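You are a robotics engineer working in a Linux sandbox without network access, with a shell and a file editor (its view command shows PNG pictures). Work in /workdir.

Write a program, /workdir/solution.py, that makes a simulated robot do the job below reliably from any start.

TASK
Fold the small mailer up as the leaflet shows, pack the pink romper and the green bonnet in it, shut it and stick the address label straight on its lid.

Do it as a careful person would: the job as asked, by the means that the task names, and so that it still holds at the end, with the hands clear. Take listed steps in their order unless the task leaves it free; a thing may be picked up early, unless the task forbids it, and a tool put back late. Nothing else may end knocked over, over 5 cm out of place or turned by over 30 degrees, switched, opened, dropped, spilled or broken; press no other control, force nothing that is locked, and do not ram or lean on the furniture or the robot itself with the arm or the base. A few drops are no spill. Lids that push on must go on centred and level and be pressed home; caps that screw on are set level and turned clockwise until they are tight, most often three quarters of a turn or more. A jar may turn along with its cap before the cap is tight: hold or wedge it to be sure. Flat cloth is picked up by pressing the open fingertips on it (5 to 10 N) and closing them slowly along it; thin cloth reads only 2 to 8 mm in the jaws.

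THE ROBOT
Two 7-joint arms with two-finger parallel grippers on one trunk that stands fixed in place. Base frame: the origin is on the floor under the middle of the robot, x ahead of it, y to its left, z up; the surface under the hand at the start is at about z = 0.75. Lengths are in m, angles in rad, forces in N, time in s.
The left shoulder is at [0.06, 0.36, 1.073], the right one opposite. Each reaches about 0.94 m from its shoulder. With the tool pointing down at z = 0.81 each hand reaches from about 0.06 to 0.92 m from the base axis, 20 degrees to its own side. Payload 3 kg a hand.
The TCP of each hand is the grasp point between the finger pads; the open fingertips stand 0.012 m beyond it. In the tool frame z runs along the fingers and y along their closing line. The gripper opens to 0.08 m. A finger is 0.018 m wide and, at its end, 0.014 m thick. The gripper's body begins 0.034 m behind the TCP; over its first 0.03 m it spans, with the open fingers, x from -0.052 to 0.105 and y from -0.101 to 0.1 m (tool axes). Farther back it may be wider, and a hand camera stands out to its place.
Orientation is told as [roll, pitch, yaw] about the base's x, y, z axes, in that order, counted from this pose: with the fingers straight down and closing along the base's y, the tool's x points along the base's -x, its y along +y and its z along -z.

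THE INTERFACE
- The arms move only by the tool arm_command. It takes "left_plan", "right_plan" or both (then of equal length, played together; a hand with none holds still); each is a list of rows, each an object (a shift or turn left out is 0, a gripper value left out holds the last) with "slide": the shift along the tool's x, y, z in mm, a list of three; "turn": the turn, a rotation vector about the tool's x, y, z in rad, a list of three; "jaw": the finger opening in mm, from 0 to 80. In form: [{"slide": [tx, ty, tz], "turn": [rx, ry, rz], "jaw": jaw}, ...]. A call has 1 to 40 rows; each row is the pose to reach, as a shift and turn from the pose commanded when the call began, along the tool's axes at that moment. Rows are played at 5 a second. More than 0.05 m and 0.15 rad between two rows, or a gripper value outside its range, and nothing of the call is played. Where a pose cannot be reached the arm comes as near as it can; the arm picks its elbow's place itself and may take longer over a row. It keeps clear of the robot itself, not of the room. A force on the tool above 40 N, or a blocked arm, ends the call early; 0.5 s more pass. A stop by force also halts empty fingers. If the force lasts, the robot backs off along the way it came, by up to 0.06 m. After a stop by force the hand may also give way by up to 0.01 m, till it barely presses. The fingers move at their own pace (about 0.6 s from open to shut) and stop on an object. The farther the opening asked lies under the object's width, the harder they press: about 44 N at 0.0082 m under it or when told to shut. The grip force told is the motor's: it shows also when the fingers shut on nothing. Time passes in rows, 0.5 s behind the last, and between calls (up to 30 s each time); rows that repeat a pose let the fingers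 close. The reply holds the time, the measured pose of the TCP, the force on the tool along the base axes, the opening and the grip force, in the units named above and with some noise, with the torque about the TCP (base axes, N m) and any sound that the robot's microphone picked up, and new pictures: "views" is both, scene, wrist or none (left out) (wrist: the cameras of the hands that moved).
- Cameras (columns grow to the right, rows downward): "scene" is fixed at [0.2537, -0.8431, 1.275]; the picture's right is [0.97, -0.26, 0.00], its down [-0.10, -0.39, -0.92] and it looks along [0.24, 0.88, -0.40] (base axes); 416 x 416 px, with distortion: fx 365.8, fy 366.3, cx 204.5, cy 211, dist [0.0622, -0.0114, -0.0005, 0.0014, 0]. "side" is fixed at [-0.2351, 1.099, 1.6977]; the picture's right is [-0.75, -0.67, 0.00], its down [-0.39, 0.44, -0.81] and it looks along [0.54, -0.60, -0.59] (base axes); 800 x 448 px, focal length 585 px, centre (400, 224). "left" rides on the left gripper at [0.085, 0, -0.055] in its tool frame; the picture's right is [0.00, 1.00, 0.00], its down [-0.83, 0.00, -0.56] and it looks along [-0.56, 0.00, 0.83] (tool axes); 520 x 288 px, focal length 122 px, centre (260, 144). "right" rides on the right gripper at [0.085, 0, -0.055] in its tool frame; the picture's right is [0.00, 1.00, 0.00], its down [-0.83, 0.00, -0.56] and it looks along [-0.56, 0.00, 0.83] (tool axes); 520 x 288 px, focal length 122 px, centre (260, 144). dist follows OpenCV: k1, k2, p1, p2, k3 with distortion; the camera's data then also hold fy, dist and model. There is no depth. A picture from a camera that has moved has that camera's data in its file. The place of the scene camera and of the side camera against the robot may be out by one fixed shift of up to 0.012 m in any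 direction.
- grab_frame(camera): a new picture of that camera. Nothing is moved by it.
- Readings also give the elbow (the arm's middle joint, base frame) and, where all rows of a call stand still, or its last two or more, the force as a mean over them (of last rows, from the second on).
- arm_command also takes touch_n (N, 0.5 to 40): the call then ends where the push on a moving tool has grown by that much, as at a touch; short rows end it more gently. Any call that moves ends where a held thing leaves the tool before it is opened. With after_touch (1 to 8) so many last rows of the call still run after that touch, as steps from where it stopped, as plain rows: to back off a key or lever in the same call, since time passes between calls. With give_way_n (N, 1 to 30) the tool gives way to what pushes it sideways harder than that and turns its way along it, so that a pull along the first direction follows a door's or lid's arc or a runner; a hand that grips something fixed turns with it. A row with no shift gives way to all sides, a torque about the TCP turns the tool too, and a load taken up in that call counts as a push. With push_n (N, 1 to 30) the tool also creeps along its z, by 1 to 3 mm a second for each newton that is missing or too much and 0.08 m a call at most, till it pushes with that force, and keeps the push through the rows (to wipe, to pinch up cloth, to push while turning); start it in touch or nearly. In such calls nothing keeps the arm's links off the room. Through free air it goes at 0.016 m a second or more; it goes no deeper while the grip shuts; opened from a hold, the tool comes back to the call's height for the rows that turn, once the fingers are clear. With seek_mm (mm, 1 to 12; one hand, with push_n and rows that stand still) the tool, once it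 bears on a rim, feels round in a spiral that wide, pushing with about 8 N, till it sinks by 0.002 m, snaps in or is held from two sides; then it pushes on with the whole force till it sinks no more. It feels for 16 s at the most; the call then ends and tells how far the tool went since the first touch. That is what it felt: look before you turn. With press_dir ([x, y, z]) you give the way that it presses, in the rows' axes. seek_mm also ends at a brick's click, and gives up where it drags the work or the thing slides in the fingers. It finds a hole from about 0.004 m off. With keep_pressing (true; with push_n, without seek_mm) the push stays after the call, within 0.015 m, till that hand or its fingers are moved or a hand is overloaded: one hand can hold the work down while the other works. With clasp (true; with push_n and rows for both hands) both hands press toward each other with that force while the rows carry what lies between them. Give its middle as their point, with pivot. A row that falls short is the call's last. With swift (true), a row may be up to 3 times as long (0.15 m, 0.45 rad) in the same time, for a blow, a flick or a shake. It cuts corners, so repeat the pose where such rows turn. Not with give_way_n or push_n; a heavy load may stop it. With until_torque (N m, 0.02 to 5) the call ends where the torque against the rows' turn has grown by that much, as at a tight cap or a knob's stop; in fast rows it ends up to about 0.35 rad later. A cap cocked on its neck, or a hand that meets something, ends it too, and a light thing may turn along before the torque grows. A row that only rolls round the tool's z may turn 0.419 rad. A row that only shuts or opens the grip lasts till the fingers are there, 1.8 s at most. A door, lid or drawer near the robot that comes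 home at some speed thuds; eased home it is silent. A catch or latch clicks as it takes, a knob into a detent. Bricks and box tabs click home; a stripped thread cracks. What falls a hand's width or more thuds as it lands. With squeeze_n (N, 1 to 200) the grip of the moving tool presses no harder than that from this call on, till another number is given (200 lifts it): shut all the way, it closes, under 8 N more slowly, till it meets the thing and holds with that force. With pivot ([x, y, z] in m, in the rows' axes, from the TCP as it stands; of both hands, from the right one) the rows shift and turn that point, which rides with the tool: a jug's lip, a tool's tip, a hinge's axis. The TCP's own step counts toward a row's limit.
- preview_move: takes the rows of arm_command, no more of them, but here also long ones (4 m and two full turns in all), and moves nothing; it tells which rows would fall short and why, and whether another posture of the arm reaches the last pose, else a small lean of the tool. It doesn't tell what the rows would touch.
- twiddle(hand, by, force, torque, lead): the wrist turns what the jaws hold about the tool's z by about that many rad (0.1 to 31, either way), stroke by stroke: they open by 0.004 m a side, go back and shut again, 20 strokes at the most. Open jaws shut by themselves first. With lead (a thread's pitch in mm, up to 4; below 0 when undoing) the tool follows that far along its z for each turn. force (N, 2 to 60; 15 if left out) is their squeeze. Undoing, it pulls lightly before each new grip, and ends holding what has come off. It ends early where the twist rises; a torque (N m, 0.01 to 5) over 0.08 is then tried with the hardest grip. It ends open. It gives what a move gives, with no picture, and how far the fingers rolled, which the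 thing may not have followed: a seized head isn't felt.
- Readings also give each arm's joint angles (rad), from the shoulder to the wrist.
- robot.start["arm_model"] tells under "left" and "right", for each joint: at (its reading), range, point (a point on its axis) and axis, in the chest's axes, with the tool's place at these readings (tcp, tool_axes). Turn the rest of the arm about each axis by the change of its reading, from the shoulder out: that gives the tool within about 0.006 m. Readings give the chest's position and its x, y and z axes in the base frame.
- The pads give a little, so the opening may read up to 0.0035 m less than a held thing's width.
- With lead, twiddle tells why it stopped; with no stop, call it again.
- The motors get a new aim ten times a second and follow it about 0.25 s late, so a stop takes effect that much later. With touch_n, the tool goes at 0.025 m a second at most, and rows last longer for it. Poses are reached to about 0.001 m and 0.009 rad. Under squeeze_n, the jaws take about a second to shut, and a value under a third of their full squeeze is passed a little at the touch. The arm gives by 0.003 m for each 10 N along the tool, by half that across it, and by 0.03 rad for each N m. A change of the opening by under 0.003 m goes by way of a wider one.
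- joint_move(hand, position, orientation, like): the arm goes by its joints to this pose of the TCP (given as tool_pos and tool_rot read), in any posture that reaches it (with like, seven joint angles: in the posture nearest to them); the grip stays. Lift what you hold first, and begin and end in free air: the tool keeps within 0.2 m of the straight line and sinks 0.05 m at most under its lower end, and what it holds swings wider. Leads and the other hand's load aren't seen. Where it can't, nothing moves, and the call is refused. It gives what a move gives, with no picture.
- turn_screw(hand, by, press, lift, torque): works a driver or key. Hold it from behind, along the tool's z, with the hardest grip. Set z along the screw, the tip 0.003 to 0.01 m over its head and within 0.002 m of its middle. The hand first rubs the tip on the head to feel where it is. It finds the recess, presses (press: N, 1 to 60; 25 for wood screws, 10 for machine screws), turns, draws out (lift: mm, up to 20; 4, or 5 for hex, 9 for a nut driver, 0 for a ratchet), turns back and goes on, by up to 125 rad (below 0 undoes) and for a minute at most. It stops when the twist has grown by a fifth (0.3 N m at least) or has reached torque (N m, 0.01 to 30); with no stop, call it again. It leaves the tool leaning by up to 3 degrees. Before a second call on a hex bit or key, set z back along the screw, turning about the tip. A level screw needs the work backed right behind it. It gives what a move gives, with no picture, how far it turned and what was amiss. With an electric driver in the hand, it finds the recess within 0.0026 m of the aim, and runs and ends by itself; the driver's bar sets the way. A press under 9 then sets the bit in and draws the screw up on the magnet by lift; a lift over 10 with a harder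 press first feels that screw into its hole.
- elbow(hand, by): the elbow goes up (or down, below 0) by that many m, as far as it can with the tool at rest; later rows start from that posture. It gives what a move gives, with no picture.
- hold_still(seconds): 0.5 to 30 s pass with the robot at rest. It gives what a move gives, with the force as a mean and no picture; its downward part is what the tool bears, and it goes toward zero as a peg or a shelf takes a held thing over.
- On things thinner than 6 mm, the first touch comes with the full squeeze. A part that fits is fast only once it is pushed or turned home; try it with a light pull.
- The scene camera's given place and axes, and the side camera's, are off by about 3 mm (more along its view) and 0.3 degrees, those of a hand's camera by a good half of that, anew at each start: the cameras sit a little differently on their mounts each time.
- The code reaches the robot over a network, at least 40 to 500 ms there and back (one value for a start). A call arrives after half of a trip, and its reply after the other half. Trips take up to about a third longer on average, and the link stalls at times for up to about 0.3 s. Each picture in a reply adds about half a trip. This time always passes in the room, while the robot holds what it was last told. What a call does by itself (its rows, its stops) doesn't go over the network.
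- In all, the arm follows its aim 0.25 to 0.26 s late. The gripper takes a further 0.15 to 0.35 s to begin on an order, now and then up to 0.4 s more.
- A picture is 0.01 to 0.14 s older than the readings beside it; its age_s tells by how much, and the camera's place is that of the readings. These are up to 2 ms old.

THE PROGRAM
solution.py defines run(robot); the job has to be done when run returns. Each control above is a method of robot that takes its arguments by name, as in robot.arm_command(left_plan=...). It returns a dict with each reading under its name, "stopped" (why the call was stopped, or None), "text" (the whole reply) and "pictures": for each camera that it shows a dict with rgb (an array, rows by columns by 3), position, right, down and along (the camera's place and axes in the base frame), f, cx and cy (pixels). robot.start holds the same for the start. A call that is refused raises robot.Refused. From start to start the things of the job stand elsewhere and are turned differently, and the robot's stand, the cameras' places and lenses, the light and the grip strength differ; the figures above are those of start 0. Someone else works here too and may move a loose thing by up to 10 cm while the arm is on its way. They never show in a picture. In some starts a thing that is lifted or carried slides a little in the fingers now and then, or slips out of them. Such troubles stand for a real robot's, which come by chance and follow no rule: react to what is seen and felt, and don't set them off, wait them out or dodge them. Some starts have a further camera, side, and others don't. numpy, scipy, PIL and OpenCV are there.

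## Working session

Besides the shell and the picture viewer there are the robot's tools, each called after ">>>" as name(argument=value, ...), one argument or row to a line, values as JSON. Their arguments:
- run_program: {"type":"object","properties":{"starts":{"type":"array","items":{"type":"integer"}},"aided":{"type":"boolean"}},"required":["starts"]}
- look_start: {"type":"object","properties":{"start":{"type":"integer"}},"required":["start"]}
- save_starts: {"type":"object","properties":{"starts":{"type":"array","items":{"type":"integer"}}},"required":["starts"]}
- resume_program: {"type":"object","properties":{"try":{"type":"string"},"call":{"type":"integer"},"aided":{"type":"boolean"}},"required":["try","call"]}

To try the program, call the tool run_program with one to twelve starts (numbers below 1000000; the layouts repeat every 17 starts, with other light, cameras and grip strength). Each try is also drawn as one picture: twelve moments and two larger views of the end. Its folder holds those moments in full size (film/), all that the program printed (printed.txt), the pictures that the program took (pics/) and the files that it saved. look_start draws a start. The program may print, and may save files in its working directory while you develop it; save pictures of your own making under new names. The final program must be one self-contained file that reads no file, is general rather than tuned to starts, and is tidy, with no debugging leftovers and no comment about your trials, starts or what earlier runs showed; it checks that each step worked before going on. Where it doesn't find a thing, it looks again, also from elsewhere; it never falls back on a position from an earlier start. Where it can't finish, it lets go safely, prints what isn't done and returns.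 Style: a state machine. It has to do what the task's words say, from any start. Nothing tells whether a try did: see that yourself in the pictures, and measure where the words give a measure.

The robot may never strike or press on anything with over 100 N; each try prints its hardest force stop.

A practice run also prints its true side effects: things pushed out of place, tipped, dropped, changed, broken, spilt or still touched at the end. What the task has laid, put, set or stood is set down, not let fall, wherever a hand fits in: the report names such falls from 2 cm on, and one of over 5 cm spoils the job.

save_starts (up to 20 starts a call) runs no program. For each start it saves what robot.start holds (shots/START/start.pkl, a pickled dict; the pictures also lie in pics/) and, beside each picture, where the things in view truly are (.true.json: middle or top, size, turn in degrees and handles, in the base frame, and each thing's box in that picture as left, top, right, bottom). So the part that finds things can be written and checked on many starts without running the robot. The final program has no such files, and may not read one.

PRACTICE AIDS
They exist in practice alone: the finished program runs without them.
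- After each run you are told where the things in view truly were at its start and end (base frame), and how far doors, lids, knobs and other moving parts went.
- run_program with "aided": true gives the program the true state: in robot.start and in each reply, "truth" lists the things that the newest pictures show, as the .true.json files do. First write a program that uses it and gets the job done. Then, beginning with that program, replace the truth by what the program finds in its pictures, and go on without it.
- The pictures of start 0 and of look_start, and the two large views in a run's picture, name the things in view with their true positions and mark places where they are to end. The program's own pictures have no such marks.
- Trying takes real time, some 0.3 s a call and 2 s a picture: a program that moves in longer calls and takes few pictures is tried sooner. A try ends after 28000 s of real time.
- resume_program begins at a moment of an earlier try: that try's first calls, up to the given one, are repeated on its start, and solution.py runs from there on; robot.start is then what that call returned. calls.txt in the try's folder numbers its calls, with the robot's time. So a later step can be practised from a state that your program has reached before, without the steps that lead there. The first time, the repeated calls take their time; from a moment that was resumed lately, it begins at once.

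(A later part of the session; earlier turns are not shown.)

>>> run_program(
  starts=[17,27,19,28,24,20,21,22,30,33,18,29],
  aided=true,
)

```text
start 17: the program ran to its end; ended at 322 s after 164 calls; force stops 0; side effects: none; picture: runs/070_start17/film.png
truly, at the start (base frame, m): small mailer middle [0.341, 0.1, 0.751], turned -88.0 degrees; pink romper middle [0.355, 0.414, 0.758], turned -3.0 degrees; small mailer inside top [0.345, 0.101, 0.753], turned -88.0 degrees; green bonnet middle [0.319, 0.537, 0.759], turned 48.0 degrees; address label middle [0.291, -0.298, 0.825], turned -80.0 degrees; small mailer right lid wing middle [0.505, -0.009, 0.751], turned to 0.0 degrees (shut 90.0, open 0.0); small mailer right back ear middle [0.424, -0.018, 0.751], turned to 0.0 degrees (shut 90.0, open 0.0); small mailer lid middle [0.501, 0.106, 0.751], turned to -0.0 degrees (shut 90.0, open 0.0); small mailer back wall middle [0.422, 0.103, 0.751], turned to -0.0 degrees (shut 90.0, open 0.0); small mailer tuck flap middle [0.577, 0.109, 0.751], turned to -0.0 degrees (shut 90.0, open 0.0); small mailer right outer wall middle [0.346, -0.035, 0.751], turned to -0.0 degrees (shut 90.0, open 0.0); small mailer right wall top middle [0.347, -0.071, 0.751], turned to -0.0 degrees (shut 90.0, open 0.0); small mailer right inner wall middle [0.348, -0.106, 0.751], turned to -0.0 degrees (shut 90.0, open 0.0); small mailer left lid wing middle [0.496, 0.222, 0.751], turned to 0.0 degrees (shut 90.0, open 0.0); small mailer left back ear middle [0.416, 0.224, 0.751], turned to 0.0 degrees (shut 90.0, open 0.0); small mailer right front ear middle [0.266, -0.023, 0.751], turned to -0.0 degrees (shut 90.0, open 0.0)
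truly, at the end (base frame, m): small mailer middle [0.534, 0.117, 0.751], turned -90.0 degrees; pink romper middle [0.355, 0.414, 0.758], turned -3.0 degrees; small mailer inside top [0.538, 0.117, 0.753], turned -90.0 degrees; green bonnet middle [0.319, 0.537, 0.759], turned 48.0 degrees; address label middle [0.291, -0.298, 0.825], turned -80.0 degrees; small mailer right lid wing middle [0.612, 0.001, 0.859], turned to 0.0 degrees (shut 90.0, open 0.0); small mailer right front ear middle [0.5, 0.015, 0.786], turned to 82.5 degrees (shut 90.0, open 0.0); small mailer right back ear middle [0.576, 0.003, 0.786], turned to 48.0 degrees (shut 90.0, open 0.0); small mailer right wall top middle [0.533, -0.055, 0.752], turned to 0.1 degrees (shut 90.0, open 0.0); small mailer right outer wall middle [0.534, -0.019, 0.752], turned to 0.0 degrees (shut 90.0, open 0.0); small mailer right inner wall middle [0.533, -0.09, 0.752], turned to -0.0 degrees (shut 90.0, open 0.0); small mailer lid middle [0.613, 0.117, 0.859], turned to 0.6 degrees (shut 90.0, open 0.0); small mailer tuck flap middle [0.633, 0.117, 0.932], turned to 1.3 degrees (shut 90.0, open 0.0); small mailer front wall middle [0.479, 0.117, 0.783], turned to 78.4 degrees (shut 90.0, open 0.0); small mailer back wall middle [0.592, 0.117, 0.783], turned to 74.0 degrees (shut 90.0, open 0.0); small mailer left front ear middle [0.48, 0.239, 0.782], turned to -0.9 degrees (shut 90.0, open 0.0)
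truly, parts that move: small mailer right lid wing turns from 90 (shut) to 0 (open) degrees: 0 at the start, 0 to 0 on the way, 0 at the end; small mailer right back ear turns from 90 (shut) to 0 (open) degrees: 0 at the start, -1.2 to 84.3 on the way, 48 at the end; small mailer lid turns from 90 (shut) to 0 (open) degrees: -0 at the start, -0 to 11.4 on the way, 0.6 at the end; small mailer back wall turns from 90 (shut) to 0 (open) degrees: -0 at the start, -0 to 79.6 on the way, 74 at the end; small mailer tuck flap turns from 90 (shut) to 0 (open) degrees: -0 at the start, -0 to 2.9 on the way, 1.3 at the end; small mailer right outer wall turns from 90 (shut) to 0 (open) degrees: -0 at the start, -0 to 0.1 on the way, 0 at the end; small mailer right wall top turns from 90 (shut) to 0 (open) degrees: -0 at the start, -0 to 0.1 on the way, 0.1 at the end; small mailer right inner wall turns from 90 (shut) to 0 (open) degrees: -0 at the start, -0 to -0 on the way, -0 at the end
TROUBLE fold_right 103 a hand could not reach its place
Could not fold and lock the right wall: a hand could not reach its place.
TROUBLE fold_right 127 a hand could not reach its place
Could not fold and lock the right wall: a hand could not reach its place.
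TROUBLE fold_right 160 a hand could not reach its place
Could not fold and lock the right wall: a hand could not reach its place.
Not done: fold and lock the right wall; fold and lock the left wall; pack the romper; pack the bonnet; fold the tuck flap and the left wing; fold the right wing; shut the lid; take the label; lay the label on the lid; rub the label down.
END fold_right t=322 wall=501

start 27: the program ran to its end; ended at 943 s after 406 calls; force stops 0; side effects: none; picture: runs/070_start27/film.png
truly, at the start (base frame, m): small mailer middle [0.347, 0.1, 0.751], turned -90.0 degrees; pink romper middle [0.339, 0.425, 0.758], turned -15.0 degrees; small mailer inside top [0.351, 0.1, 0.753], turned -90.0 degrees; green bonnet middle [0.352, 0.58, 0.759], turned -179.0 degrees; address label middle [0.293, -0.284, 0.825], turned -71.0 degrees; small mailer right lid wing middle [0.507, -0.016, 0.751], turned to 0.0 degrees (shut 90.0, open 0.0); small mailer right back ear middle [0.426, -0.021, 0.751], turned to 0.0 degrees (shut 90.0, open 0.0); small mailer lid middle [0.507, 0.1, 0.751], turned to -0.0 degrees (shut 90.0, open 0.0); small mailer tuck flap middle [0.583, 0.1, 0.751], turned to -0.0 degrees (shut 90.0, open 0.0); small mailer back wall middle [0.428, 0.1, 0.751], turned to -0.0 degrees (shut 90.0, open 0.0); small mailer right outer wall middle [0.347, -0.036, 0.751], turned to -0.0 degrees (shut 90.0, open 0.0); small mailer right wall top middle [0.347, -0.072, 0.751], turned to -0.0 degrees (shut 90.0, open 0.0); small mailer right inner wall middle [0.347, -0.107, 0.751], turned to -0.0 degrees (shut 90.0, open 0.0); small mailer left lid wing middle [0.507, 0.216, 0.751], turned to 0.0 degrees (shut 90.0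, open 0.0); bagged navy top middle [0.617, 0.527, 0.782], turned -88.0 degrees; small mailer left back ear middle [0.426, 0.221, 0.751], turned to 0.0 degrees (shut 90.0, open 0.0)
truly, at the end (base frame, m): small mailer middle [0.543, 0.045, 0.751], turned -91.0 degrees; pink romper middle [0.542, 0.026, 0.76]; small mailer inside top [0.547, 0.045, 0.753], turned -91.0 degrees; green bonnet middle [0.568, 0.045, 0.769]; address label middle [0.546, 0.05, 0.816], turned -91.0 degrees; small mailer right wall top middle [0.542, -0.055, 0.817], turned to 88.4 degrees (shut 90.0, open 0.0); small mailer left wall top middle [0.544, 0.146, 0.817], turned to 86.1 degrees (shut 90.0, open 0.0); small mailer right lid wing middle [0.547, -0.047, 0.791], turned to 89.1 degrees (shut 90.0, open 0.0); small mailer right outer wall middle [0.542, -0.058, 0.784], turned to 89.6 degrees (shut 90.0, open 0.0); small mailer left lid wing middle [0.548, 0.138, 0.791], turned to 89.1 degrees (shut 90.0, open 0.0); small mailer left outer wall middle [0.544, 0.149, 0.784], turned to 89.6 degrees (shut 90.0, open 0.0); small mailer right front ear middle [0.514, -0.055, 0.783], turned to 89.4 degrees (shut 90.0, open 0.0); small mailer right inner wall middle [0.542, -0.051, 0.785], turned to 91.0 degrees (shut 90.0, open 0.0); small mailer left inner wall middle [0.544, 0.142, 0.785], turned to 93.2 degrees (shut 90.0, open 0.0); small mailer left front ear middle [0.516, 0.146, 0.783], turned to 89.4 degrees (shut 90.0, open 0.0); small mailer right back ear middle [0.57, -0.055, 0.783], turned to 89.4 degrees (shut 90.0, open 0.0)
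truly, parts that move: small mailer right lid wing turns from 90 (shut) to 0 (open) degrees: 0 at the start, -0.6 to 152.8 on the way, 89.1 at the end; small mailer right back ear turns from 90 (shut) to 0 (open) degrees: 0 at the start, -1.1 to 135.3 on the way, 89.4 at the end; small mailer lid turns from 90 (shut) to 0 (open) degrees: -0 at the start, -2.6 to 93.6 on the way, 93.6 at the end; small mailer tuck flap turns from 90 (shut) to 0 (open) degrees: -0 at the start, -0.6 to 117.5 on the way, 85.8 at the end; small mailer back wall turns from 90 (shut) to 0 (open) degrees: -0 at the start, -0 to 91.2 on the way, 89.2 at the end; small mailer right outer wall turns from 90 (shut) to 0 (open) degrees: -0 at the start, -0 to 90.4 on the way, 89.6 at the end; small mailer right wall top turns from 90 (shut) to 0 (open) degrees: -0 at the start, -0 to 94.5 on the way, 88.4 at the end; small mailer right inner wall turns from 90 (shut) to 0 (open) degrees: -0 at the start, -0 to 110.7 on the way, 91 at the end
TROUBLE fold_right 103 a hand could not reach its place
Could not fold and lock the right wall: a hand could not reach its place.
The mailer is packed, shut and labelled.
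END rub_label t=941 wall=1888

start 19: the program ran to its end; ended at 0 s after 3 calls; force stops 0; side effects: none; picture: runs/070_start19/film.png
truly, at the start (base frame, m): small mailer middle [0.414, 0.099, 0.751], turned -93.0 degrees; pink romper middle [0.357, 0.588, 0.758], turned -171.0 degrees; small mailer inside top [0.417, 0.099, 0.753], turned -93.0 degrees; green bonnet middle [0.404, 0.462, 0.759], turned -26.0 degrees; address label middle [0.356, -0.254, 0.825], turned -96.0 degrees; small mailer back wall middle [0.495, 0.095, 0.751], turned to -0.0 degrees (shut 90.0, open 0.0); small mailer right back ear middle [0.487, -0.026, 0.751], turned to 0.0 degrees (shut 90.0, open 0.0); small mailer right lid wing middle [0.567, -0.024, 0.751], turned to 0.0 degrees (shut 90.0, open 0.0); small mailer lid middle [0.574, 0.091, 0.751], turned to -0.0 degrees (shut 90.0, open 0.0); small mailer right outer wall middle [0.407, -0.037, 0.751], turned to -0.0 degrees (shut 90.0, open 0.0); small mailer right wall top middle [0.405, -0.073, 0.751], turned to -0.0 degrees (shut 90.0, open 0.0); small mailer front wall middle [0.333, 0.103, 0.751], turned to 0.0 degrees (shut 90.0, open 0.0); small mailer right front ear middle [0.328, -0.018, 0.751], turned to -0.0 degrees (shut 90.0, open 0.0); small mailer right inner wall middle [0.403, -0.107, 0.751], turned to -0.0 degrees (shut 90.0, open 0.0); small mailer tuck flap middle [0.649, 0.087, 0.751], turned to -0.0 degrees (shut 90.0, open 0.0); small mailer left back ear middle [0.499, 0.216, 0.751], turned to 0.0 degrees (shut 90.0, open 0.0)
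truly, at the end (base frame, m): small mailer middle [0.414, 0.099, 0.751], turned -93.0 degrees; pink romper middle [0.357, 0.588, 0.758], turned -171.0 degrees; small mailer inside top [0.417, 0.099, 0.753], turned -93.0 degrees; green bonnet middle [0.404, 0.462, 0.759], turned -26.0 degrees; address label middle [0.356, -0.254, 0.825], turned -96.0 degrees; small mailer back wall middle [0.495, 0.095, 0.751], turned to -0.0 degrees (shut 90.0, open 0.0); small mailer right back ear middle [0.487, -0.026, 0.751], turned to 0.0 degrees (shut 90.0, open 0.0); small mailer right lid wing middle [0.567, -0.024, 0.751], turned to 0.0 degrees (shut 90.0, open 0.0); small mailer lid middle [0.574, 0.091, 0.751], turned to -0.0 degrees (shut 90.0, open 0.0); small mailer right outer wall middle [0.407, -0.037, 0.751], turned to -0.0 degrees (shut 90.0, open 0.0); small mailer right wall top middle [0.405, -0.073, 0.751], turned to -0.0 degrees (shut 90.0, open 0.0); small mailer front wall middle [0.333, 0.103, 0.751], turned to 0.0 degrees (shut 90.0, open 0.0); small mailer right front ear middle [0.328, -0.018, 0.751], turned to -0.0 degrees (shut 90.0, open 0.0); small mailer right inner wall middle [0.403, -0.107, 0.751], turned to -0.0 degrees (shut 90.0, open 0.0); small mailer tuck flap middle [0.649, 0.087, 0.751], turned to -0.0 degrees (shut 90.0, open 0.0); small mailer left back ear middle [0.499, 0.216, 0.751], turned to 0.0 degrees (shut 90.0, open 0.0)
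truly, parts that move: small mailer back wall turns from 90 (shut) to 0 (open) degrees: -0 at the start, -0 to -0 on the way, -0 at the end; small mailer right back ear turns from 90 (shut) to 0 (open) degrees: 0 at the start, 0 to 0 on the way, 0 at the end; small mailer right lid wing turns from 90 (shut) to 0 (open) degrees: 0 at the start, 0 to 0 on the way, 0 at the end; small mailer lid turns from 90 (shut) to 0 (open) degrees: -0 at the start, -0 to -0 on the way, -0 at the end; small mailer right outer wall turns from 90 (shut) to 0 (open) degrees: -0 at the start, -0 to -0 on the way, -0 at the end; small mailer right wall top turns from 90 (shut) to 0 (open) degrees: -0 at the start, -0 to -0 on the way, -0 at the end; small mailer front wall turns from 90 (shut) to 0 (open) degrees: 0 at the start, 0 to 0 on the way, 0 at the end; small mailer right front ear turns from 90 (shut) to 0 (open) degrees: -0 at the start, -0 to -0 on the way, -0 at the end
TROUBLE survey 0 a move was refused: it found no way there; nothing moved
Could not find the flat mailer: a move was refused: it found no way there; nothing moved.
TROUBLE survey 0 a move was refused: it found no way there; nothing moved
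Could not find the flat mailer: a move was refused: it found no way there; nothing moved.
TROUBLE survey 0 a move was refused: it found no way there; nothing moved
Could not find the flat mailer: a move was refused: it found no way there; nothing moved.
Not done: find the flat mailer; slide the blank to the table's edge; crease the back wall; fold the front wall up; push the blank back in; fold the back wall up; fold and lock the right wall; fold and lock the left wall; pack the romper; pack the bonnet; fold the tuck flap and the left wing; fold the right wing; shut the lid; take the label; lay the label on the lid; rub the label down.
END survey t=0 wall=1

start 28: the program ran to its end; ended at 1 s after 3 calls; force stops 0; side effects: none; picture: runs/070_start28/film.png
truly, at the start (base frame, m): small mailer middle [0.389, 0.1, 0.751], turned -87.0 degrees; pink romper middle [0.433, 0.437, 0.758], turned -7.0 degrees; small mailer inside top [0.393, 0.101, 0.753], turned -87.0 degrees; green bonnet middle [0.399, 0.561, 0.759], turned 134.0 degrees; address label middle [0.381, -0.283, 0.825], turned -77.0 degrees; small mailer back wall middle [0.47, 0.105, 0.751], turned to -0.0 degrees (shut 90.0, open 0.0); small mailer right back ear middle [0.475, -0.016, 0.751], turned to 0.0 degrees (shut 90.0, open 0.0); small mailer right lid wing middle [0.555, -0.006, 0.751], turned to 0.0 degrees (shut 90.0, open 0.0); small mailer lid middle [0.549, 0.11, 0.751], turned to 0.0 degrees (shut 90.0, open 0.0); small mailer left inner wall middle [0.376, 0.307, 0.751], turned to -0.0 degrees (shut 90.0, open 0.0); small mailer right outer wall middle [0.397, -0.035, 0.751], turned to -0.0 degrees (shut 90.0, open 0.0); small mailer right wall top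 middle [0.399, -0.071, 0.751], turned to -0.0 degrees (shut 90.0, open 0.0); small mailer left wall top middle [0.379, 0.272, 0.751], turned to -0.0 degrees (shut 90.0, open 0.0); small mailer tuck flap middle [0.625, 0.114, 0.751], turned to -0.0 degrees (shut 90.0, open 0.0); small mailer right inner wall middle [0.401, -0.106, 0.751], turned to -0.0 degrees (shut 90.0, open 0.0); small mailer left back ear middle [0.461, 0.226, 0.751], turned to 0.0 degrees (shut 90.0, open 0.0)
truly, at the end (base frame, m): small mailer middle [0.389, 0.1, 0.751], turned -87.0 degrees; pink romper middle [0.433, 0.437, 0.758], turned -7.0 degrees; small mailer inside top [0.393, 0.101, 0.753], turned -87.0 degrees; green bonnet middle [0.399, 0.561, 0.759], turned 134.0 degrees; address label middle [0.381, -0.283, 0.825], turned -77.0 degrees; small mailer back wall middle [0.47, 0.105, 0.751], turned to -0.0 degrees (shut 90.0, open 0.0); small mailer right back ear middle [0.475, -0.016, 0.751], turned to 0.0 degrees (shut 90.0, open 0.0); small mailer right lid wing middle [0.555, -0.006, 0.751], turned to 0.0 degrees (shut 90.0, open 0.0); small mailer lid middle [0.549, 0.11, 0.751], turned to 0.0 degrees (shut 90.0, open 0.0); small mailer left inner wall middle [0.376, 0.307, 0.751], turned to -0.0 degrees (shut 90.0, open 0.0); small mailer right outer wall middle [0.397, -0.035, 0.751], turned to -0.0 degrees (shut 90.0, open 0.0); small mailer right wall top middle [0.399, -0.071, 0.751], turned to -0.0 degrees (shut 90.0, open 0.0); small mailer left wall top middle [0.379, 0.272, 0.751], turned to -0.0 degrees (shut 90.0, open 0.0); small mailer tuck flap middle [0.625, 0.114, 0.751], turned to -0.0 degrees (shut 90.0, open 0.0); small mailer right inner wall middle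 [0.401, -0.106, 0.751], turned to -0.0 degrees (shut 90.0, open 0.0); small mailer left back ear middle [0.461, 0.226, 0.751], turned to 0.0 degrees (shut 90.0, open 0.0)
truly, parts that move: small mailer back wall turns from 90 (shut) to 0 (open) degrees: -0 at the start, -0 to -0 on the way, -0 at the end; small mailer right back ear turns from 90 (shut) to 0 (open) degrees: 0 at the start, 0 to 0 on the way, 0 at the end; small mailer right lid wing turns from 90 (shut) to 0 (open) degrees: 0 at the start, 0 to 0 on the way, 0 at the end; small mailer lid turns from 90 (shut) to 0 (open) degrees: 0 at the start, 0 to 0 on the way, 0 at the end; small mailer left inner wall turns from 90 (shut) to 0 (open) degrees: -0 at the start, -0 to -0 on the way, -0 at the end; small mailer right outer wall turns from 90 (shut) to 0 (open) degrees: -0 at the start, -0 to -0 on the way, -0 at the end; small mailer right wall top turns from 90 (shut) to 0 (open) degrees: -0 at the start, -0 to -0 on the way, -0 at the end; small mailer left wall top turns from 90 (shut) to 0 (open) degrees: -0 at the start, -0 to -0 on the way, -0 at the end
TROUBLE survey 0 a move was refused: it found no way there; nothing moved
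Could not find the flat mailer: a move was refused: it found no way there; nothing moved.
TROUBLE survey 0 a move was refused: it found no way there; nothing moved
Could not find the flat mailer: a move was refused: it found no way there; nothing moved.
TROUBLE survey 0 a move was refused: it found no way there; nothing moved
Could not find the flat mailer: a move was refused: it found no way there; nothing moved.
Not done: find the flat mailer; slide the blank to the table's edge; crease the back wall; fold the front wall up; push the blank back in; fold the back wall up; fold and lock the right wall; fold and lock the left wall; pack the romper; pack the bonnet; fold the tuck flap and the left wing; fold the right wing; shut the lid; take the label; lay the label on the lid; rub the label down.
END survey t=0 wall=1

start 24: the program ran to its end; ended at 737 s after 322 calls; force stops 3, the hardest at 53 N; side effects: none; picture: runs/070_start24/film.png
truly, at the start (base frame, m): small mailer middle [0.418, 0.049, 0.751], turned -90.0 degrees; pink romper middle [0.431, 0.367, 0.758], turned 4.0 degrees; small mailer inside top [0.422, 0.049, 0.753], turned -90.0 degrees; green bonnet middle [0.388, 0.493, 0.759], turned -75.0 degrees; address label middle [0.372, -0.328, 0.825], turned -76.0 degrees; small mailer right lid wing middle [0.577, -0.067, 0.751], turned to 0.0 degrees (shut 90.0, open 0.0); small mailer tuck flap middle [0.654, 0.049, 0.751], turned to -0.0 degrees (shut 90.0, open 0.0); small mailer lid middle [0.578, 0.049, 0.751], turned to -0.0 degrees (shut 90.0, open 0.0); small mailer right back ear middle [0.497, -0.072, 0.751], turned to 0.0 degrees (shut 90.0, open 0.0); small mailer back wall middle [0.499, 0.049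, 0.751], turned to -0.0 degrees (shut 90.0, open 0.0); bagged navy top middle [0.667, 0.477, 0.782], turned -88.0 degrees; small mailer left lid wing middle [0.578, 0.165, 0.751], turned to 0.0 degrees (shut 90.0, open 0.0); front flap middle [0.929, 0.115, 0.877], turned to 0.0 degrees (shut 0.0, open 90.0); small mailer left inner wall middle [0.418, 0.256, 0.751], turned to -0.0 degrees (shut 90.0, open 0.0); small mailer right outer wall middle [0.417, -0.087, 0.751], turned to -0.0 degrees (shut 90.0, open 0.0); small mailer right wall top middle [0.417, -0.122, 0.751], turned to -0.0 degrees (shut 90.0, open 0.0)
truly, at the end (base frame, m): small mailer middle [0.635, -0.022, 0.751], turned -96.0 degrees; pink romper middle [0.653, -0.011, 0.76]; small mailer inside top [0.639, -0.022, 0.753], turned -96.0 degrees; green bonnet middle [0.652, -0.013, 0.776]; address label middle [0.372, -0.328, 0.825], turned -76.0 degrees; small mailer tuck flap middle [0.664, -0.025, 0.93], turned to 43.3 degrees (shut 90.0, open 0.0); small mailer right lid wing middle [0.675, -0.142, 0.863], turned to -1.5 degrees (shut 90.0, open 0.0); small mailer right inner wall middle [0.623, -0.134, 0.818], turned to 64.8 degrees (shut 90.0, open 0.0); small mailer right wall top middle [0.62, -0.164, 0.806], turned to 46.5 degrees (shut 90.0, open 0.0); small mailer lid middle [0.686, -0.027, 0.863], turned to 5.7 degrees (shut 90.0, open 0.0); small mailer right front ear middle [0.598, -0.12, 0.782], turned to 86.8 degrees (shut 90.0, open 0.0); small mailer right outer wall middle [0.622, -0.145, 0.777], turned to 51.6 degrees (shut 90.0, open 0.0); small mailer right back ear middle [0.654, -0.127, 0.784], turned to 83.0 degrees (shut 90.0, open 0.0); small mailer front wall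 middle [0.587, -0.017, 0.784], turned to 90.9 degrees (shut 90.0, open 0.0); small mailer back wall middle [0.685, -0.027, 0.784], turned to 86.2 degrees (shut 90.0, open 0.0); small mailer left lid wing middle [0.698, 0.088, 0.863], turned to 0.2 degrees (shut 90.0, open 0.0)
truly, parts that move: small mailer right lid wing turns from 90 (shut) to 0 (open) degrees: 0 at the start, -1.5 to 0 on the way, -1.5 at the end; small mailer tuck flap turns from 90 (shut) to 0 (open) degrees: -0 at the start, -1 to 43.9 on the way, 43.3 at the end; small mailer lid turns from 90 (shut) to 0 (open) degrees: -0 at the start, -0 to 12.2 on the way, 5.7 at the end; small mailer right back ear turns from 90 (shut) to 0 (open) degrees: 0 at the start, -1.1 to 141.4 on the way, 83 at the end; small mailer back wall turns from 90 (shut) to 0 (open) degrees: -0 at the start, -0 to 91.2 on the way, 86.2 at the end; small mailer left lid wing turns from 90 (shut) to 0 (open) degrees: 0 at the start, 0 to 0.4 on the way, 0.2 at the end; front flap turns from 0 (shut) to 90 (open) degrees: 0 at the start, 0 to 0 on the way, 0 at the end; small mailer left inner wall turns from 90 (shut) to 0 (open) degrees: -0 at the start, -0 to 109.8 on the way, 90.3 at the end
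TROUBLE pack_bonnet 252 the green garment is not in the mailer
Could not pack the bonnet: the green garment is not in the mailer.
TROUBLE pack_bonnet 271 stopped in row 7 (left hand): the force on the tool passed its limit at 53 N (the readings are from after the stop); the commanded pose is n
Could not pack the bonnet: stopped in row 7 (left hand): the force on the tool passed its limit at 53 N (the readings are from after the stop); the commanded pose is now the measured one.
TROUBLE crease_flaps 288 the mailer does not look as it should
Could not fold the tuck flap and the left wing: the mailer does not look as it should.
TROUBLE crease_flaps 305 stopped in row 4 (right hand): the force on the tool passed its limit at 44 N (the readings are from after the stop); the commanded pose is 
Could not fold the tuck flap and the left wing: stopped in row 4 (right hand): the force on the tool passed its limit at 44 N (the readings are from after the stop); the commanded pose is now the measured one.
TROUBLE crease_flaps 321 stopped in row 4 (right hand): the force on the tool passed its limit at 45 N (the readings are from after the stop); the commanded pose is 
Could not fold the tuck flap and the left wing: stopped in row 4 (right hand): the force on the tool passed its limit at 45 N (the readings are from after the stop); the commanded pose is now the measured one.
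Not done: fold the tuck flap and the left wing; fold the right wing; shut the lid; take the label; lay the label on the lid; rub the label down.
END crease_flaps t=737 wall=1400

start 20: the program ran to its end; ended at 810 s after 350 calls; force stops 0; side effects: order box flap is still touched; picture: runs/070_start20/film.png
truly, at the start (base frame, m): small mailer middle [0.397, -0.1, 0.751], turned -90.0 degrees; pink romper middle [0.43, 0.205, 0.758], turned 0.0 degrees; small mailer inside top [0.401, -0.1, 0.753], turned -90.0 degrees; green bonnet middle [0.431, 0.336, 0.759], turned -73.0 degrees; address label middle [0.355, -0.489, 0.825], turned -83.0 degrees; small mailer right wall top middle [0.397, -0.272, 0.751], turned to -0.0 degrees (shut 90.0, open 0.0); small mailer right inner wall middle [0.397, -0.307, 0.751], turned to -0.0 degrees (shut 90.0, open 0.0); small mailer right outer wall middle [0.397, -0.236, 0.751], turned to -0.0 degrees (shut 90.0, open 0.0); small mailer right back ear middle [0.476, -0.221, 0.751], turned to 0.0 degrees (shut 90.0, open 0.0); small mailer right front ear middle [0.318, -0.221, 0.751], turned to -0.0 degrees (shut 90.0, open 0.0); small mailer right lid wing middle [0.557, -0.216, 0.751], turned to 0.0 degrees (shut 90.0, open 0.0); label feeder middle [0.397, -0.483, 0.787], turned -83.0 degrees; small mailer back wall middle [0.478, -0.1, 0.751], turned to -0.0 degrees (shut 90.0, open 0.0); small mailer left lid wing middle [0.557, 0.016, 0.751], turned to 0.0 degrees (shut 90.0, open 0.0); small mailer left back ear middle [0.476, 0.021, 0.751], turned to 0.0 degrees (shut 90.0, open 0.0); small mailer front wall middle [0.316, -0.1, 0.751], turned to 0.0 degrees (shut 90.0, open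 0.0)
truly, at the end (base frame, m): small mailer middle [0.498, -0.053, 0.751], turned -77.0 degrees; pink romper middle [0.493, -0.059, 0.76]; small mailer inside top [0.502, -0.052, 0.753], turned -77.0 degrees; green bonnet middle [0.495, -0.058, 0.775]; address label middle [0.355, -0.489, 0.825], turned -83.0 degrees; small mailer tuck flap middle [0.516, -0.049, 0.928], turned to 43.5 degrees (shut 90.0, open 0.0); small mailer lid middle [0.543, -0.043, 0.863], turned to 7.8 degrees (shut 90.0, open 0.0); small mailer left lid wing middle [0.516, 0.07, 0.862], turned to 0.2 degrees (shut 90.0, open 0.0); small mailer left wall top middle [0.475, 0.044, 0.817], turned to 86.8 degrees (shut 90.0, open 0.0); small mailer back wall middle [0.547, -0.042, 0.784], turned to 88.3 degrees (shut 90.0, open 0.0); small mailer right lid wing middle [0.57, -0.155, 0.863], turned to -1.4 degrees (shut 90.0, open 0.0); small mailer left inner wall middle [0.476, 0.041, 0.785], turned to 92.5 degrees (shut 90.0, open 0.0); small mailer left back ear middle [0.503, 0.051, 0.783], turned to 89.4 degrees (shut 90.0, open 0.0); small mailer left outer wall middle [0.475, 0.047, 0.784], turned to 89.6 degrees (shut 90.0, open 0.0); small mailer front wall middle [0.45, -0.065, 0.784], turned to 87.6 degrees (shut 90.0, open 0.0); small mailer left front ear middle [0.448, 0.038, 0.783], turned to 89.4 degrees (shut 90.0, open 0.0)
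truly, parts that move: small mailer right wall top turns from 90 (shut) to 0 (open) degrees: -0 at the start, -0 to 93.1 on the way, 82.2 at the end; small mailer right inner wall turns from 90 (shut) to 0 (open) degrees: -0 at the start, -0 to 110.1 on the way, 97.1 at the end; small mailer right outer wall turns from 90 (shut) to 0 (open) degrees: -0 at the start, -0 to 90.4 on the way, 89.6 at the end; small mailer right back ear turns from 90 (shut) to 0 (open) degrees: 0 at the start, -1.1 to 138.5 on the way, 89.4 at the end; small mailer right front ear turns from 90 (shut) to 0 (open) degrees: -0 at the start, -6 to 141.4 on the way, 89.4 at the end; small mailer right lid wing turns from 90 (shut) to 0 (open) degrees: 0 at the start, -1.4 to 0.3 on the way, -1.4 at the end; small mailer back wall turns from 90 (shut) to 0 (open) degrees: -0 at the start, -0 to 137 on the way, 88.3 at the end; small mailer left lid wing turns from 90 (shut) to 0 (open) degrees: 0 at the start, 0 to 0.3 on the way, 0.2 at the end
TROUBLE fold_left 180 a hand could not reach its place
Could not fold and lock the left wall: a hand could not reach its place.
TROUBLE crease_flaps 298 a hand could not reach its place
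Could not fold the tuck flap and the left wing: a hand could not reach its place.
TROUBLE crease_flaps 322 a hand could not reach its place
Could not fold the tuck flap and the left wing: a hand could not reach its place.
TROUBLE crease_flaps 346 a hand could not reach its place
Could not fold the tuck flap and the left wing: a hand could not reach its place.
Not done: fold the tuck flap and the left wing; fold the right wing; shut the lid; take the label; lay the label on the lid; rub the label down.
END crease_flaps t=810 wall=1626

start 21: the program ran to its end; ended at 879 s after 407 calls; force stops 0; side effects: none; picture: runs/070_start21/film.png
truly, at the start (base frame, m): small mailer middle [0.397, -0.05, 0.751], turned -90.0 degrees; pink romper middle [0.397, 0.292, 0.758], turned 22.0 degrees; small mailer inside top [0.401, -0.05, 0.753], turned -90.0 degrees; green bonnet middle [0.345, 0.398, 0.759], turned -179.0 degrees; address label middle [0.356, -0.429, 0.825], turned -76.0 degrees; small mailer right back ear middle [0.476, -0.171, 0.751], turned to 0.0 degrees (shut 90.0, open 0.0); small mailer right lid wing middle [0.557, -0.166, 0.751], turned to 0.0 degrees (shut 90.0, open 0.0); small mailer right outer wall middle [0.397, -0.186, 0.751], turned to -0.0 degrees (shut 90.0, open 0.0); small mailer right wall top middle [0.397, -0.222, 0.751], turned to -0.0 degrees (shut 90.0, open 0.0); small mailer right inner wall middle [0.397, -0.257, 0.751], turned to -0.0 degrees (shut 90.0, open 0.0); small mailer back wall middle [0.478, -0.05, 0.751], turned to -0.0 degrees (shut 90.0, open 0.0); small mailer lid middle [0.557, -0.05, 0.751], turned to -0.0 degrees (shut 90.0, open 0.0); small mailer right front ear middle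 [0.318, -0.171, 0.751], turned to -0.0 degrees (shut 90.0, open 0.0); small mailer tuck flap middle [0.633, -0.05, 0.751], turned to -0.0 degrees (shut 90.0, open 0.0); small mailer front wall middle [0.316, -0.05, 0.751], turned to 0.0 degrees (shut 90.0, open 0.0); label feeder middle [0.398, -0.418, 0.787], turned -76.0 degrees
truly, at the end (base frame, m): small mailer middle [0.532, -0.034, 0.751], turned -83.0 degrees; pink romper middle [0.539, -0.035, 0.76]; small mailer inside top [0.536, -0.034, 0.753], turned -83.0 degrees; green bonnet middle [0.531, -0.04, 0.775]; address label middle [0.533, -0.032, 0.816], turned -82.0 degrees; small mailer right wall top middle [0.544, -0.134, 0.817], turned to 85.6 degrees (shut 90.0, open 0.0); small mailer left wall top middle [0.52, 0.065, 0.816], turned to 91.0 degrees (shut 90.0, open 0.0); small mailer right lid wing middle [0.546, -0.125, 0.791], turned to 89.6 degrees (shut 90.0, open 0.0); small mailer right outer wall middle [0.545, -0.137, 0.784], turned to 89.6 degrees (shut 90.0, open 0.0); small mailer right front ear middle [0.515, -0.137, 0.784], turned to 89.4 degrees (shut 90.0, open 0.0); small mailer left lid wing middle [0.525, 0.058, 0.791], turned to 89.1 degrees (shut 90.0, open 0.0); small mailer left outer wall middle [0.52, 0.069, 0.784], turned to 89.6 degrees (shut 90.0, open 0.0); small mailer right inner wall middle [0.544, -0.13, 0.785], turned to 93.8 degrees (shut 90.0, open 0.0); small mailer left front ear middle [0.491, 0.062, 0.784], turned to 89.4 degrees (shut 90.0, open 0.0); small mailer left inner wall middle [0.521, 0.061, 0.785], turned to 88.4 degrees (shut 90.0, open 0.0); small mailer right back ear middle [0.571, -0.13, 0.782], turned to 89.4 degrees (shut 90.0, open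 0.0)
truly, parts that move: small mailer right back ear turns from 90 (shut) to 0 (open) degrees: 0 at the start, -1.1 to 139.1 on the way, 89.4 at the end; small mailer right lid wing turns from 90 (shut) to 0 (open) degrees: 0 at the start, -1.5 to 150.9 on the way, 89.6 at the end; small mailer right outer wall turns from 90 (shut) to 0 (open) degrees: -0 at the start, -0 to 90.4 on the way, 89.6 at the end; small mailer right wall top turns from 90 (shut) to 0 (open) degrees: -0 at the start, -0 to 94.9 on the way, 85.6 at the end; small mailer right inner wall turns from 90 (shut) to 0 (open) degrees: -0 at the start, -0 to 110.5 on the way, 93.8 at the end; small mailer back wall turns from 90 (shut) to 0 (open) degrees: -0 at the start, -0 to 133.6 on the way, 90.1 at the end; small mailer lid turns from 90 (shut) to 0 (open) degrees: -0 at the start, -2.5 to 92.7 on the way, 92.7 at the end; small mailer right front ear turns from 90 (shut) to 0 (open) degrees: -0 at the start, -6.4 to 138.1 on the way, 89.4 at the end
TROUBLE crease_flaps 266 a hand could not reach its place
Could not fold the tuck flap and the left wing: a hand could not reach its place.
The mailer is packed, shut and labelled.
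END rub_label t=878 wall=1783

start 22: the program ran to its end; ended at 626 s after 306 calls; force stops 0; side effects: none; picture: runs/070_start22/film.png
truly, at the start (base frame, m): small mailer middle [0.547, -0.1, 0.751], turned -90.0 degrees; pink romper middle [0.591, 0.241, 0.758], turned 6.0 degrees; small mailer inside top [0.551, -0.1, 0.753], turned -90.0 degrees; green bonnet middle [0.513, 0.367, 0.759], turned -85.0 degrees; address label middle [0.547, -0.46, 0.825], turned -90.0 degrees; label feeder middle [0.59, -0.46, 0.787], turned -90.0 degrees; small mailer right inner wall middle [0.547, -0.307, 0.751], turned to -0.0 degrees (shut 90.0, open 0.0); small mailer right wall top middle [0.547, -0.272, 0.751], turned to -0.0 degrees (shut 90.0, open 0.0); small mailer right outer wall middle [0.547, -0.236, 0.751], turned to -0.0 degrees (shut 90.0, open 0.0); small mailer right back ear middle [0.626, -0.221, 0.751], turned to 0.0 degrees (shut 90.0, open 0.0); small mailer left inner wall middle [0.547, 0.107, 0.751], turned to -0.0 degrees (shut 90.0, open 0.0); small mailer right lid wing middle [0.707, -0.216, 0.751], turned to 0.0 degrees (shut 90.0, open 0.0); small mailer left wall top middle [0.547, 0.072, 0.751], turned to -0.0 degrees (shut 90.0, open 0.0); small mailer right front ear middle [0.468, -0.221, 0.751], turned to -0.0 degrees (shut 90.0, open 0.0); small mailer left outer wall middle [0.547, 0.036, 0.751], turned to -0.0 degrees (shut 90.0, open 0.0); small mailer left back ear middle [0.626, 0.021, 0.751], turned to 0.0 degrees (shut 90.0, open 0.0)
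truly, at the end (base frame, m): small mailer middle [0.557, -0.106, 0.751], turned -90.0 degrees; pink romper middle [0.558, -0.107, 0.76]; small mailer inside top [0.561, -0.106, 0.753], turned -90.0 degrees; green bonnet middle [0.556, -0.111, 0.778]; address label middle [0.547, -0.46, 0.825], turned -90.0 degrees; small mailer right lid wing middle [0.611, -0.222, 0.863], turned to 0.2 degrees (shut 90.0, open 0.0); small mailer left lid wing middle [0.612, 0.009, 0.863], turned to 0.0 degrees (shut 90.0, open 0.0); small mailer tuck flap middle [0.615, -0.106, 0.939], turned to -0.4 degrees (shut 90.0, open 0.0); small mailer right wall top middle [0.557, -0.206, 0.817], turned to 85.3 degrees (shut 90.0, open 0.0); label feeder middle [0.59, -0.46, 0.787], turned -90.0 degrees; small mailer right outer wall middle [0.557, -0.21, 0.784], turned to 89.6 degrees (shut 90.0, open 0.0); small mailer left wall top middle [0.558, -0.006, 0.817], turned to 88.8 degrees (shut 90.0, open 0.0); small mailer right inner wall middle [0.557, -0.203, 0.785], turned to 94.0 degrees (shut 90.0, open 0.0); small mailer right back ear middle [0.586, -0.206, 0.783], turned to 89.4 degrees (shut 90.0, open 0.0); small mailer right front ear middle [0.529, -0.206, 0.783], turned to 89.4 degrees (shut 90.0, open 0.0); small mailer lid middle [0.611, -0.106, 0.863], turned to 0.3 degrees (shut 90.0, open 0.0)
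truly, parts that move: small mailer right inner wall turns from 90 (shut) to 0 (open) degrees: -0 at the start, -0 to 111.2 on the way, 94 at the end; small mailer right wall top turns from 90 (shut) to 0 (open) degrees: -0 at the start, -0 to 90.7 on the way, 85.3 at the end; small mailer right outer wall turns from 90 (shut) to 0 (open) degrees: -0 at the start, -1.3 to 90.4 on the way, 89.6 at the end; small mailer right back ear turns from 90 (shut) to 0 (open) degrees: 0 at the start, -1.1 to 140.8 on the way, 89.4 at the end; small mailer left inner wall turns from 90 (shut) to 0 (open) degrees: -0 at the start, -0 to 111.1 on the way, 90.6 at the end; small mailer right lid wing turns from 90 (shut) to 0 (open) degrees: 0 at the start, 0 to 0.3 on the way, 0.2 at the end; small mailer left wall top turns from 90 (shut) to 0 (open) degrees: -0 at the start, -0.8 to 98.8 on the way, 88.8 at the end; small mailer right front ear turns from 90 (shut) to 0 (open) degrees: -0 at the start, -4.1 to 138.5 on the way, 89.4 at the end
TROUBLE fold_right 114 the right flap slipped off the fingers
Could not fold and lock the right wall: the right flap slipped off the fingers.
TROUBLE pack_bonnet 274 the green garment is not in the mailer
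Could not pack the bonnet: the green garment is not in the mailer.
TROUBLE pack_bonnet 290 a hand could not reach its place
Could not pack the bonnet: a hand could not reach its place.
TROUBLE pack_bonnet 305 a hand could not reach its place
Could not pack the bonnet: a hand could not reach its place.
Not done: pack the bonnet; fold the tuck flap and the left wing; fold the right wing; shut the lid; take the label; lay the label on the lid; rub the label down.
END pack_bonnet t=626 wall=1204

start 30: the program ran to its end; ended at 916 s after 375 calls; force stops 0; side effects: none; picture: runs/070_start30/film.png
truly, at the start (base frame, m): small mailer middle [0.547, 0.0, 0.751], turned -90.0 degrees; pink romper middle [0.58, 0.305, 0.758], turned 0.0 degrees; small mailer inside top [0.551, 0.0, 0.753], turned -90.0 degrees; green bonnet middle [0.594, 0.405, 0.759], turned -19.0 degrees; address label middle [0.526, -0.362, 0.825], turned -86.0 degrees; small mailer right inner wall middle [0.547, -0.207, 0.751], turned to -0.0 degrees (shut 90.0, open 0.0); small mailer right wall top middle [0.547, -0.172, 0.751], turned to -0.0 degrees (shut 90.0, open 0.0); label feeder middle [0.569, -0.359, 0.787], turned -86.0 degrees; small mailer right outer wall middle [0.547, -0.136, 0.751], turned to -0.0 degrees (shut 90.0, open 0.0); small mailer right back ear middle [0.626, -0.121, 0.751], turned to 0.0 degrees (shut 90.0, open 0.0); small mailer right front ear middle [0.468, -0.121, 0.751], turned to -0.0 degrees (shut 90.0, open 0.0); small mailer left inner wall middle [0.547, 0.207, 0.751], turned to -0.0 degrees (shut 90.0, open 0.0); small mailer right lid wing middle [0.707, -0.116, 0.751], turned to 0.0 degrees (shut 90.0, open 0.0);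 small mailer left wall top middle [0.547, 0.172, 0.751], turned to -0.0 degrees (shut 90.0, open 0.0); small mailer left back ear middle [0.626, 0.121, 0.751], turned to 0.0 degrees (shut 90.0, open 0.0); small mailer left outer wall middle [0.547, 0.136, 0.751], turned to -0.0 degrees (shut 90.0, open 0.0)
truly, at the end (base frame, m): small mailer middle [0.552, -0.028, 0.751], turned -88.0 degrees; pink romper middle [0.549, -0.026, 0.76]; small mailer inside top [0.556, -0.028, 0.753], turned -88.0 degrees; green bonnet middle [0.555, -0.041, 0.77]; address label middle [0.551, -0.044, 0.816], turned -91.0 degrees; small mailer right wall top middle [0.555, -0.128, 0.817], turned to 85.3 degrees (shut 90.0, open 0.0); small mailer left wall top middle [0.548, 0.072, 0.817], turned to 90.3 degrees (shut 90.0, open 0.0); small mailer left lid wing middle [0.552, 0.064, 0.791], turned to 89.1 degrees (shut 90.0, open 0.0); small mailer right lid wing middle [0.559, -0.12, 0.791], turned to 89.1 degrees (shut 90.0, open 0.0); small mailer left outer wall middle [0.548, 0.075, 0.784], turned to 89.6 degrees (shut 90.0, open 0.0); small mailer right outer wall middle [0.555, -0.132, 0.784], turned to 89.6 degrees (shut 90.0, open 0.0); small mailer left front ear middle [0.517, 0.071, 0.785], turned to 89.4 degrees (shut 90.0, open 0.0); small mailer right front ear middle [0.524, -0.129, 0.785], turned to 89.4 degrees (shut 90.0, open 0.0); small mailer right inner wall middle [0.555, -0.124, 0.785], turned to 94.0 degrees (shut 90.0, open 0.0); small mailer left inner wall middle [0.549, 0.068, 0.785], turned to 89.0 degrees (shut 90.0, open 0.0); small mailer right back ear middle [0.583, -0.127, 0.783], turned to 89.4 degrees (shut 90.0, open 0.0)
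truly, parts that move: small mailer right inner wall turns from 90 (shut) to 0 (open) degrees: -0 at the start, -0 to 110.6 on the way, 94 at the end; small mailer right wall top turns from 90 (shut) to 0 (open) degrees: -0 at the start, -0 to 96 on the way, 85.3 at the end; small mailer right outer wall turns from 90 (shut) to 0 (open) degrees: -0 at the start, -0 to 90.4 on the way, 89.6 at the end; small mailer right back ear turns from 90 (shut) to 0 (open) degrees: 0 at the start, -1.1 to 135.6 on the way, 89.4 at the end; small mailer right front ear turns from 90 (shut) to 0 (open) degrees: -0 at the start, -5.8 to 136.5 on the way, 89.4 at the end; small mailer left inner wall turns from 90 (shut) to 0 (open) degrees: -0 at the start, -0 to 110.8 on the way, 89 at the end; small mailer right lid wing turns from 90 (shut) to 0 (open) degrees: 0 at the start, -1.5 to 151.3 on the way, 89.1 at the end; small mailer left wall top turns from 90 (shut) to 0 (open) degrees: -0 at the start, -0.9 to 99.4 on the way, 90.3 at the end
The mailer is packed, shut and labelled.
END rub_label t=913 wall=1834

start 33: the program ran to its end; ended at 942 s after 375 calls; force stops 0; side effects: none; picture: runs/070_start33/film.png
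truly, at the start (base frame, m): small mailer middle [0.588, -0.05, 0.751], turned -88.0 degrees; pink romper middle [0.581, 0.285, 0.758], turned -17.0 degrees; small mailer inside top [0.592, -0.05, 0.753], turned -88.0 degrees; green bonnet middle [0.622, 0.39, 0.759], turned 175.0 degrees; address label middle [0.568, -0.405, 0.825], turned -98.0 degrees; small mailer left inner wall middle [0.582, 0.157, 0.751], turned to -0.0 degrees (shut 90.0, open 0.0); label feeder middle [0.611, -0.41, 0.787], turned -98.0 degrees; small mailer left wall top middle [0.583, 0.122, 0.751], turned to -0.0 degrees (shut 90.0, open 0.0); small mailer right inner wall middle [0.594, -0.257, 0.751], turned to -0.0 degrees (shut 90.0, open 0.0); small mailer left outer wall middle [0.584, 0.086, 0.751], turned to -0.0 degrees (shut 90.0, open 0.0); small mailer right wall top middle [0.593, -0.222, 0.751], turned to -0.0 degrees (shut 90.0, open 0.0); small mailer left front ear middle [0.505, 0.069, 0.751], turned to -0.0 degrees (shut 90.0, open 0.0); small mailer right outer wall middle [0.592, -0.186, 0.751], turned to -0.0 degrees (shut 90.0, open 0.0); small mailer left back ear middle [0.664, 0.073, 0.751], turned to 0.0 degrees (shut 90.0, open 0.0); small mailer right back ear middle [0.671, -0.169, 0.751], turned to 0.0 degrees (shut 90.0, open 0.0); small mailer right front ear middle [0.512, -0.173, 0.751], turned to -0.0 degrees (shut 90.0, open 0.0)
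truly, at the end (base frame, m): small mailer middle [0.561, -0.053, 0.751], turned -89.0 degrees; pink romper middle [0.566, -0.05, 0.76]; small mailer inside top [0.565, -0.053, 0.753], turned -89.0 degrees; green bonnet middle [0.54, -0.05, 0.77]; address label middle [0.563, -0.048, 0.816], turned -87.0 degrees; small mailer right wall top middle [0.562, -0.153, 0.817], turned to 83.2 degrees (shut 90.0, open 0.0); small mailer left wall top middle [0.56, 0.047, 0.817], turned to 85.2 degrees (shut 90.0, open 0.0); small mailer right lid wing middle [0.565, -0.144, 0.791], turned to 91.2 degrees (shut 90.0, open 0.0); small mailer right outer wall middle [0.562, -0.157, 0.784], turned to 89.6 degrees (shut 90.0, open 0.0); small mailer left lid wing middle [0.563, 0.039, 0.791], turned to 89.1 degrees (shut 90.0, open 0.0); small mailer left outer wall middle [0.56, 0.051, 0.784], turned to 89.6 degrees (shut 90.0, open 0.0); small mailer right inner wall middle [0.562, -0.149, 0.786], turned to 96.2 degrees (shut 90.0, open 0.0); small mailer left front ear middle [0.532, 0.047, 0.783], turned to 89.4 degrees (shut 90.0, open 0.0); small mailer left inner wall middle [0.56, 0.043, 0.785], turned to 94.2 degrees (shut 90.0, open 0.0); small mailer left back ear middle [0.587, 0.047, 0.782], turned to 89.4 degrees (shut 90.0, open 0.0); small mailer lid middle [0.562, -0.053, 0.814], turned to 92.5 degrees (shut 90.0, open 0.0)
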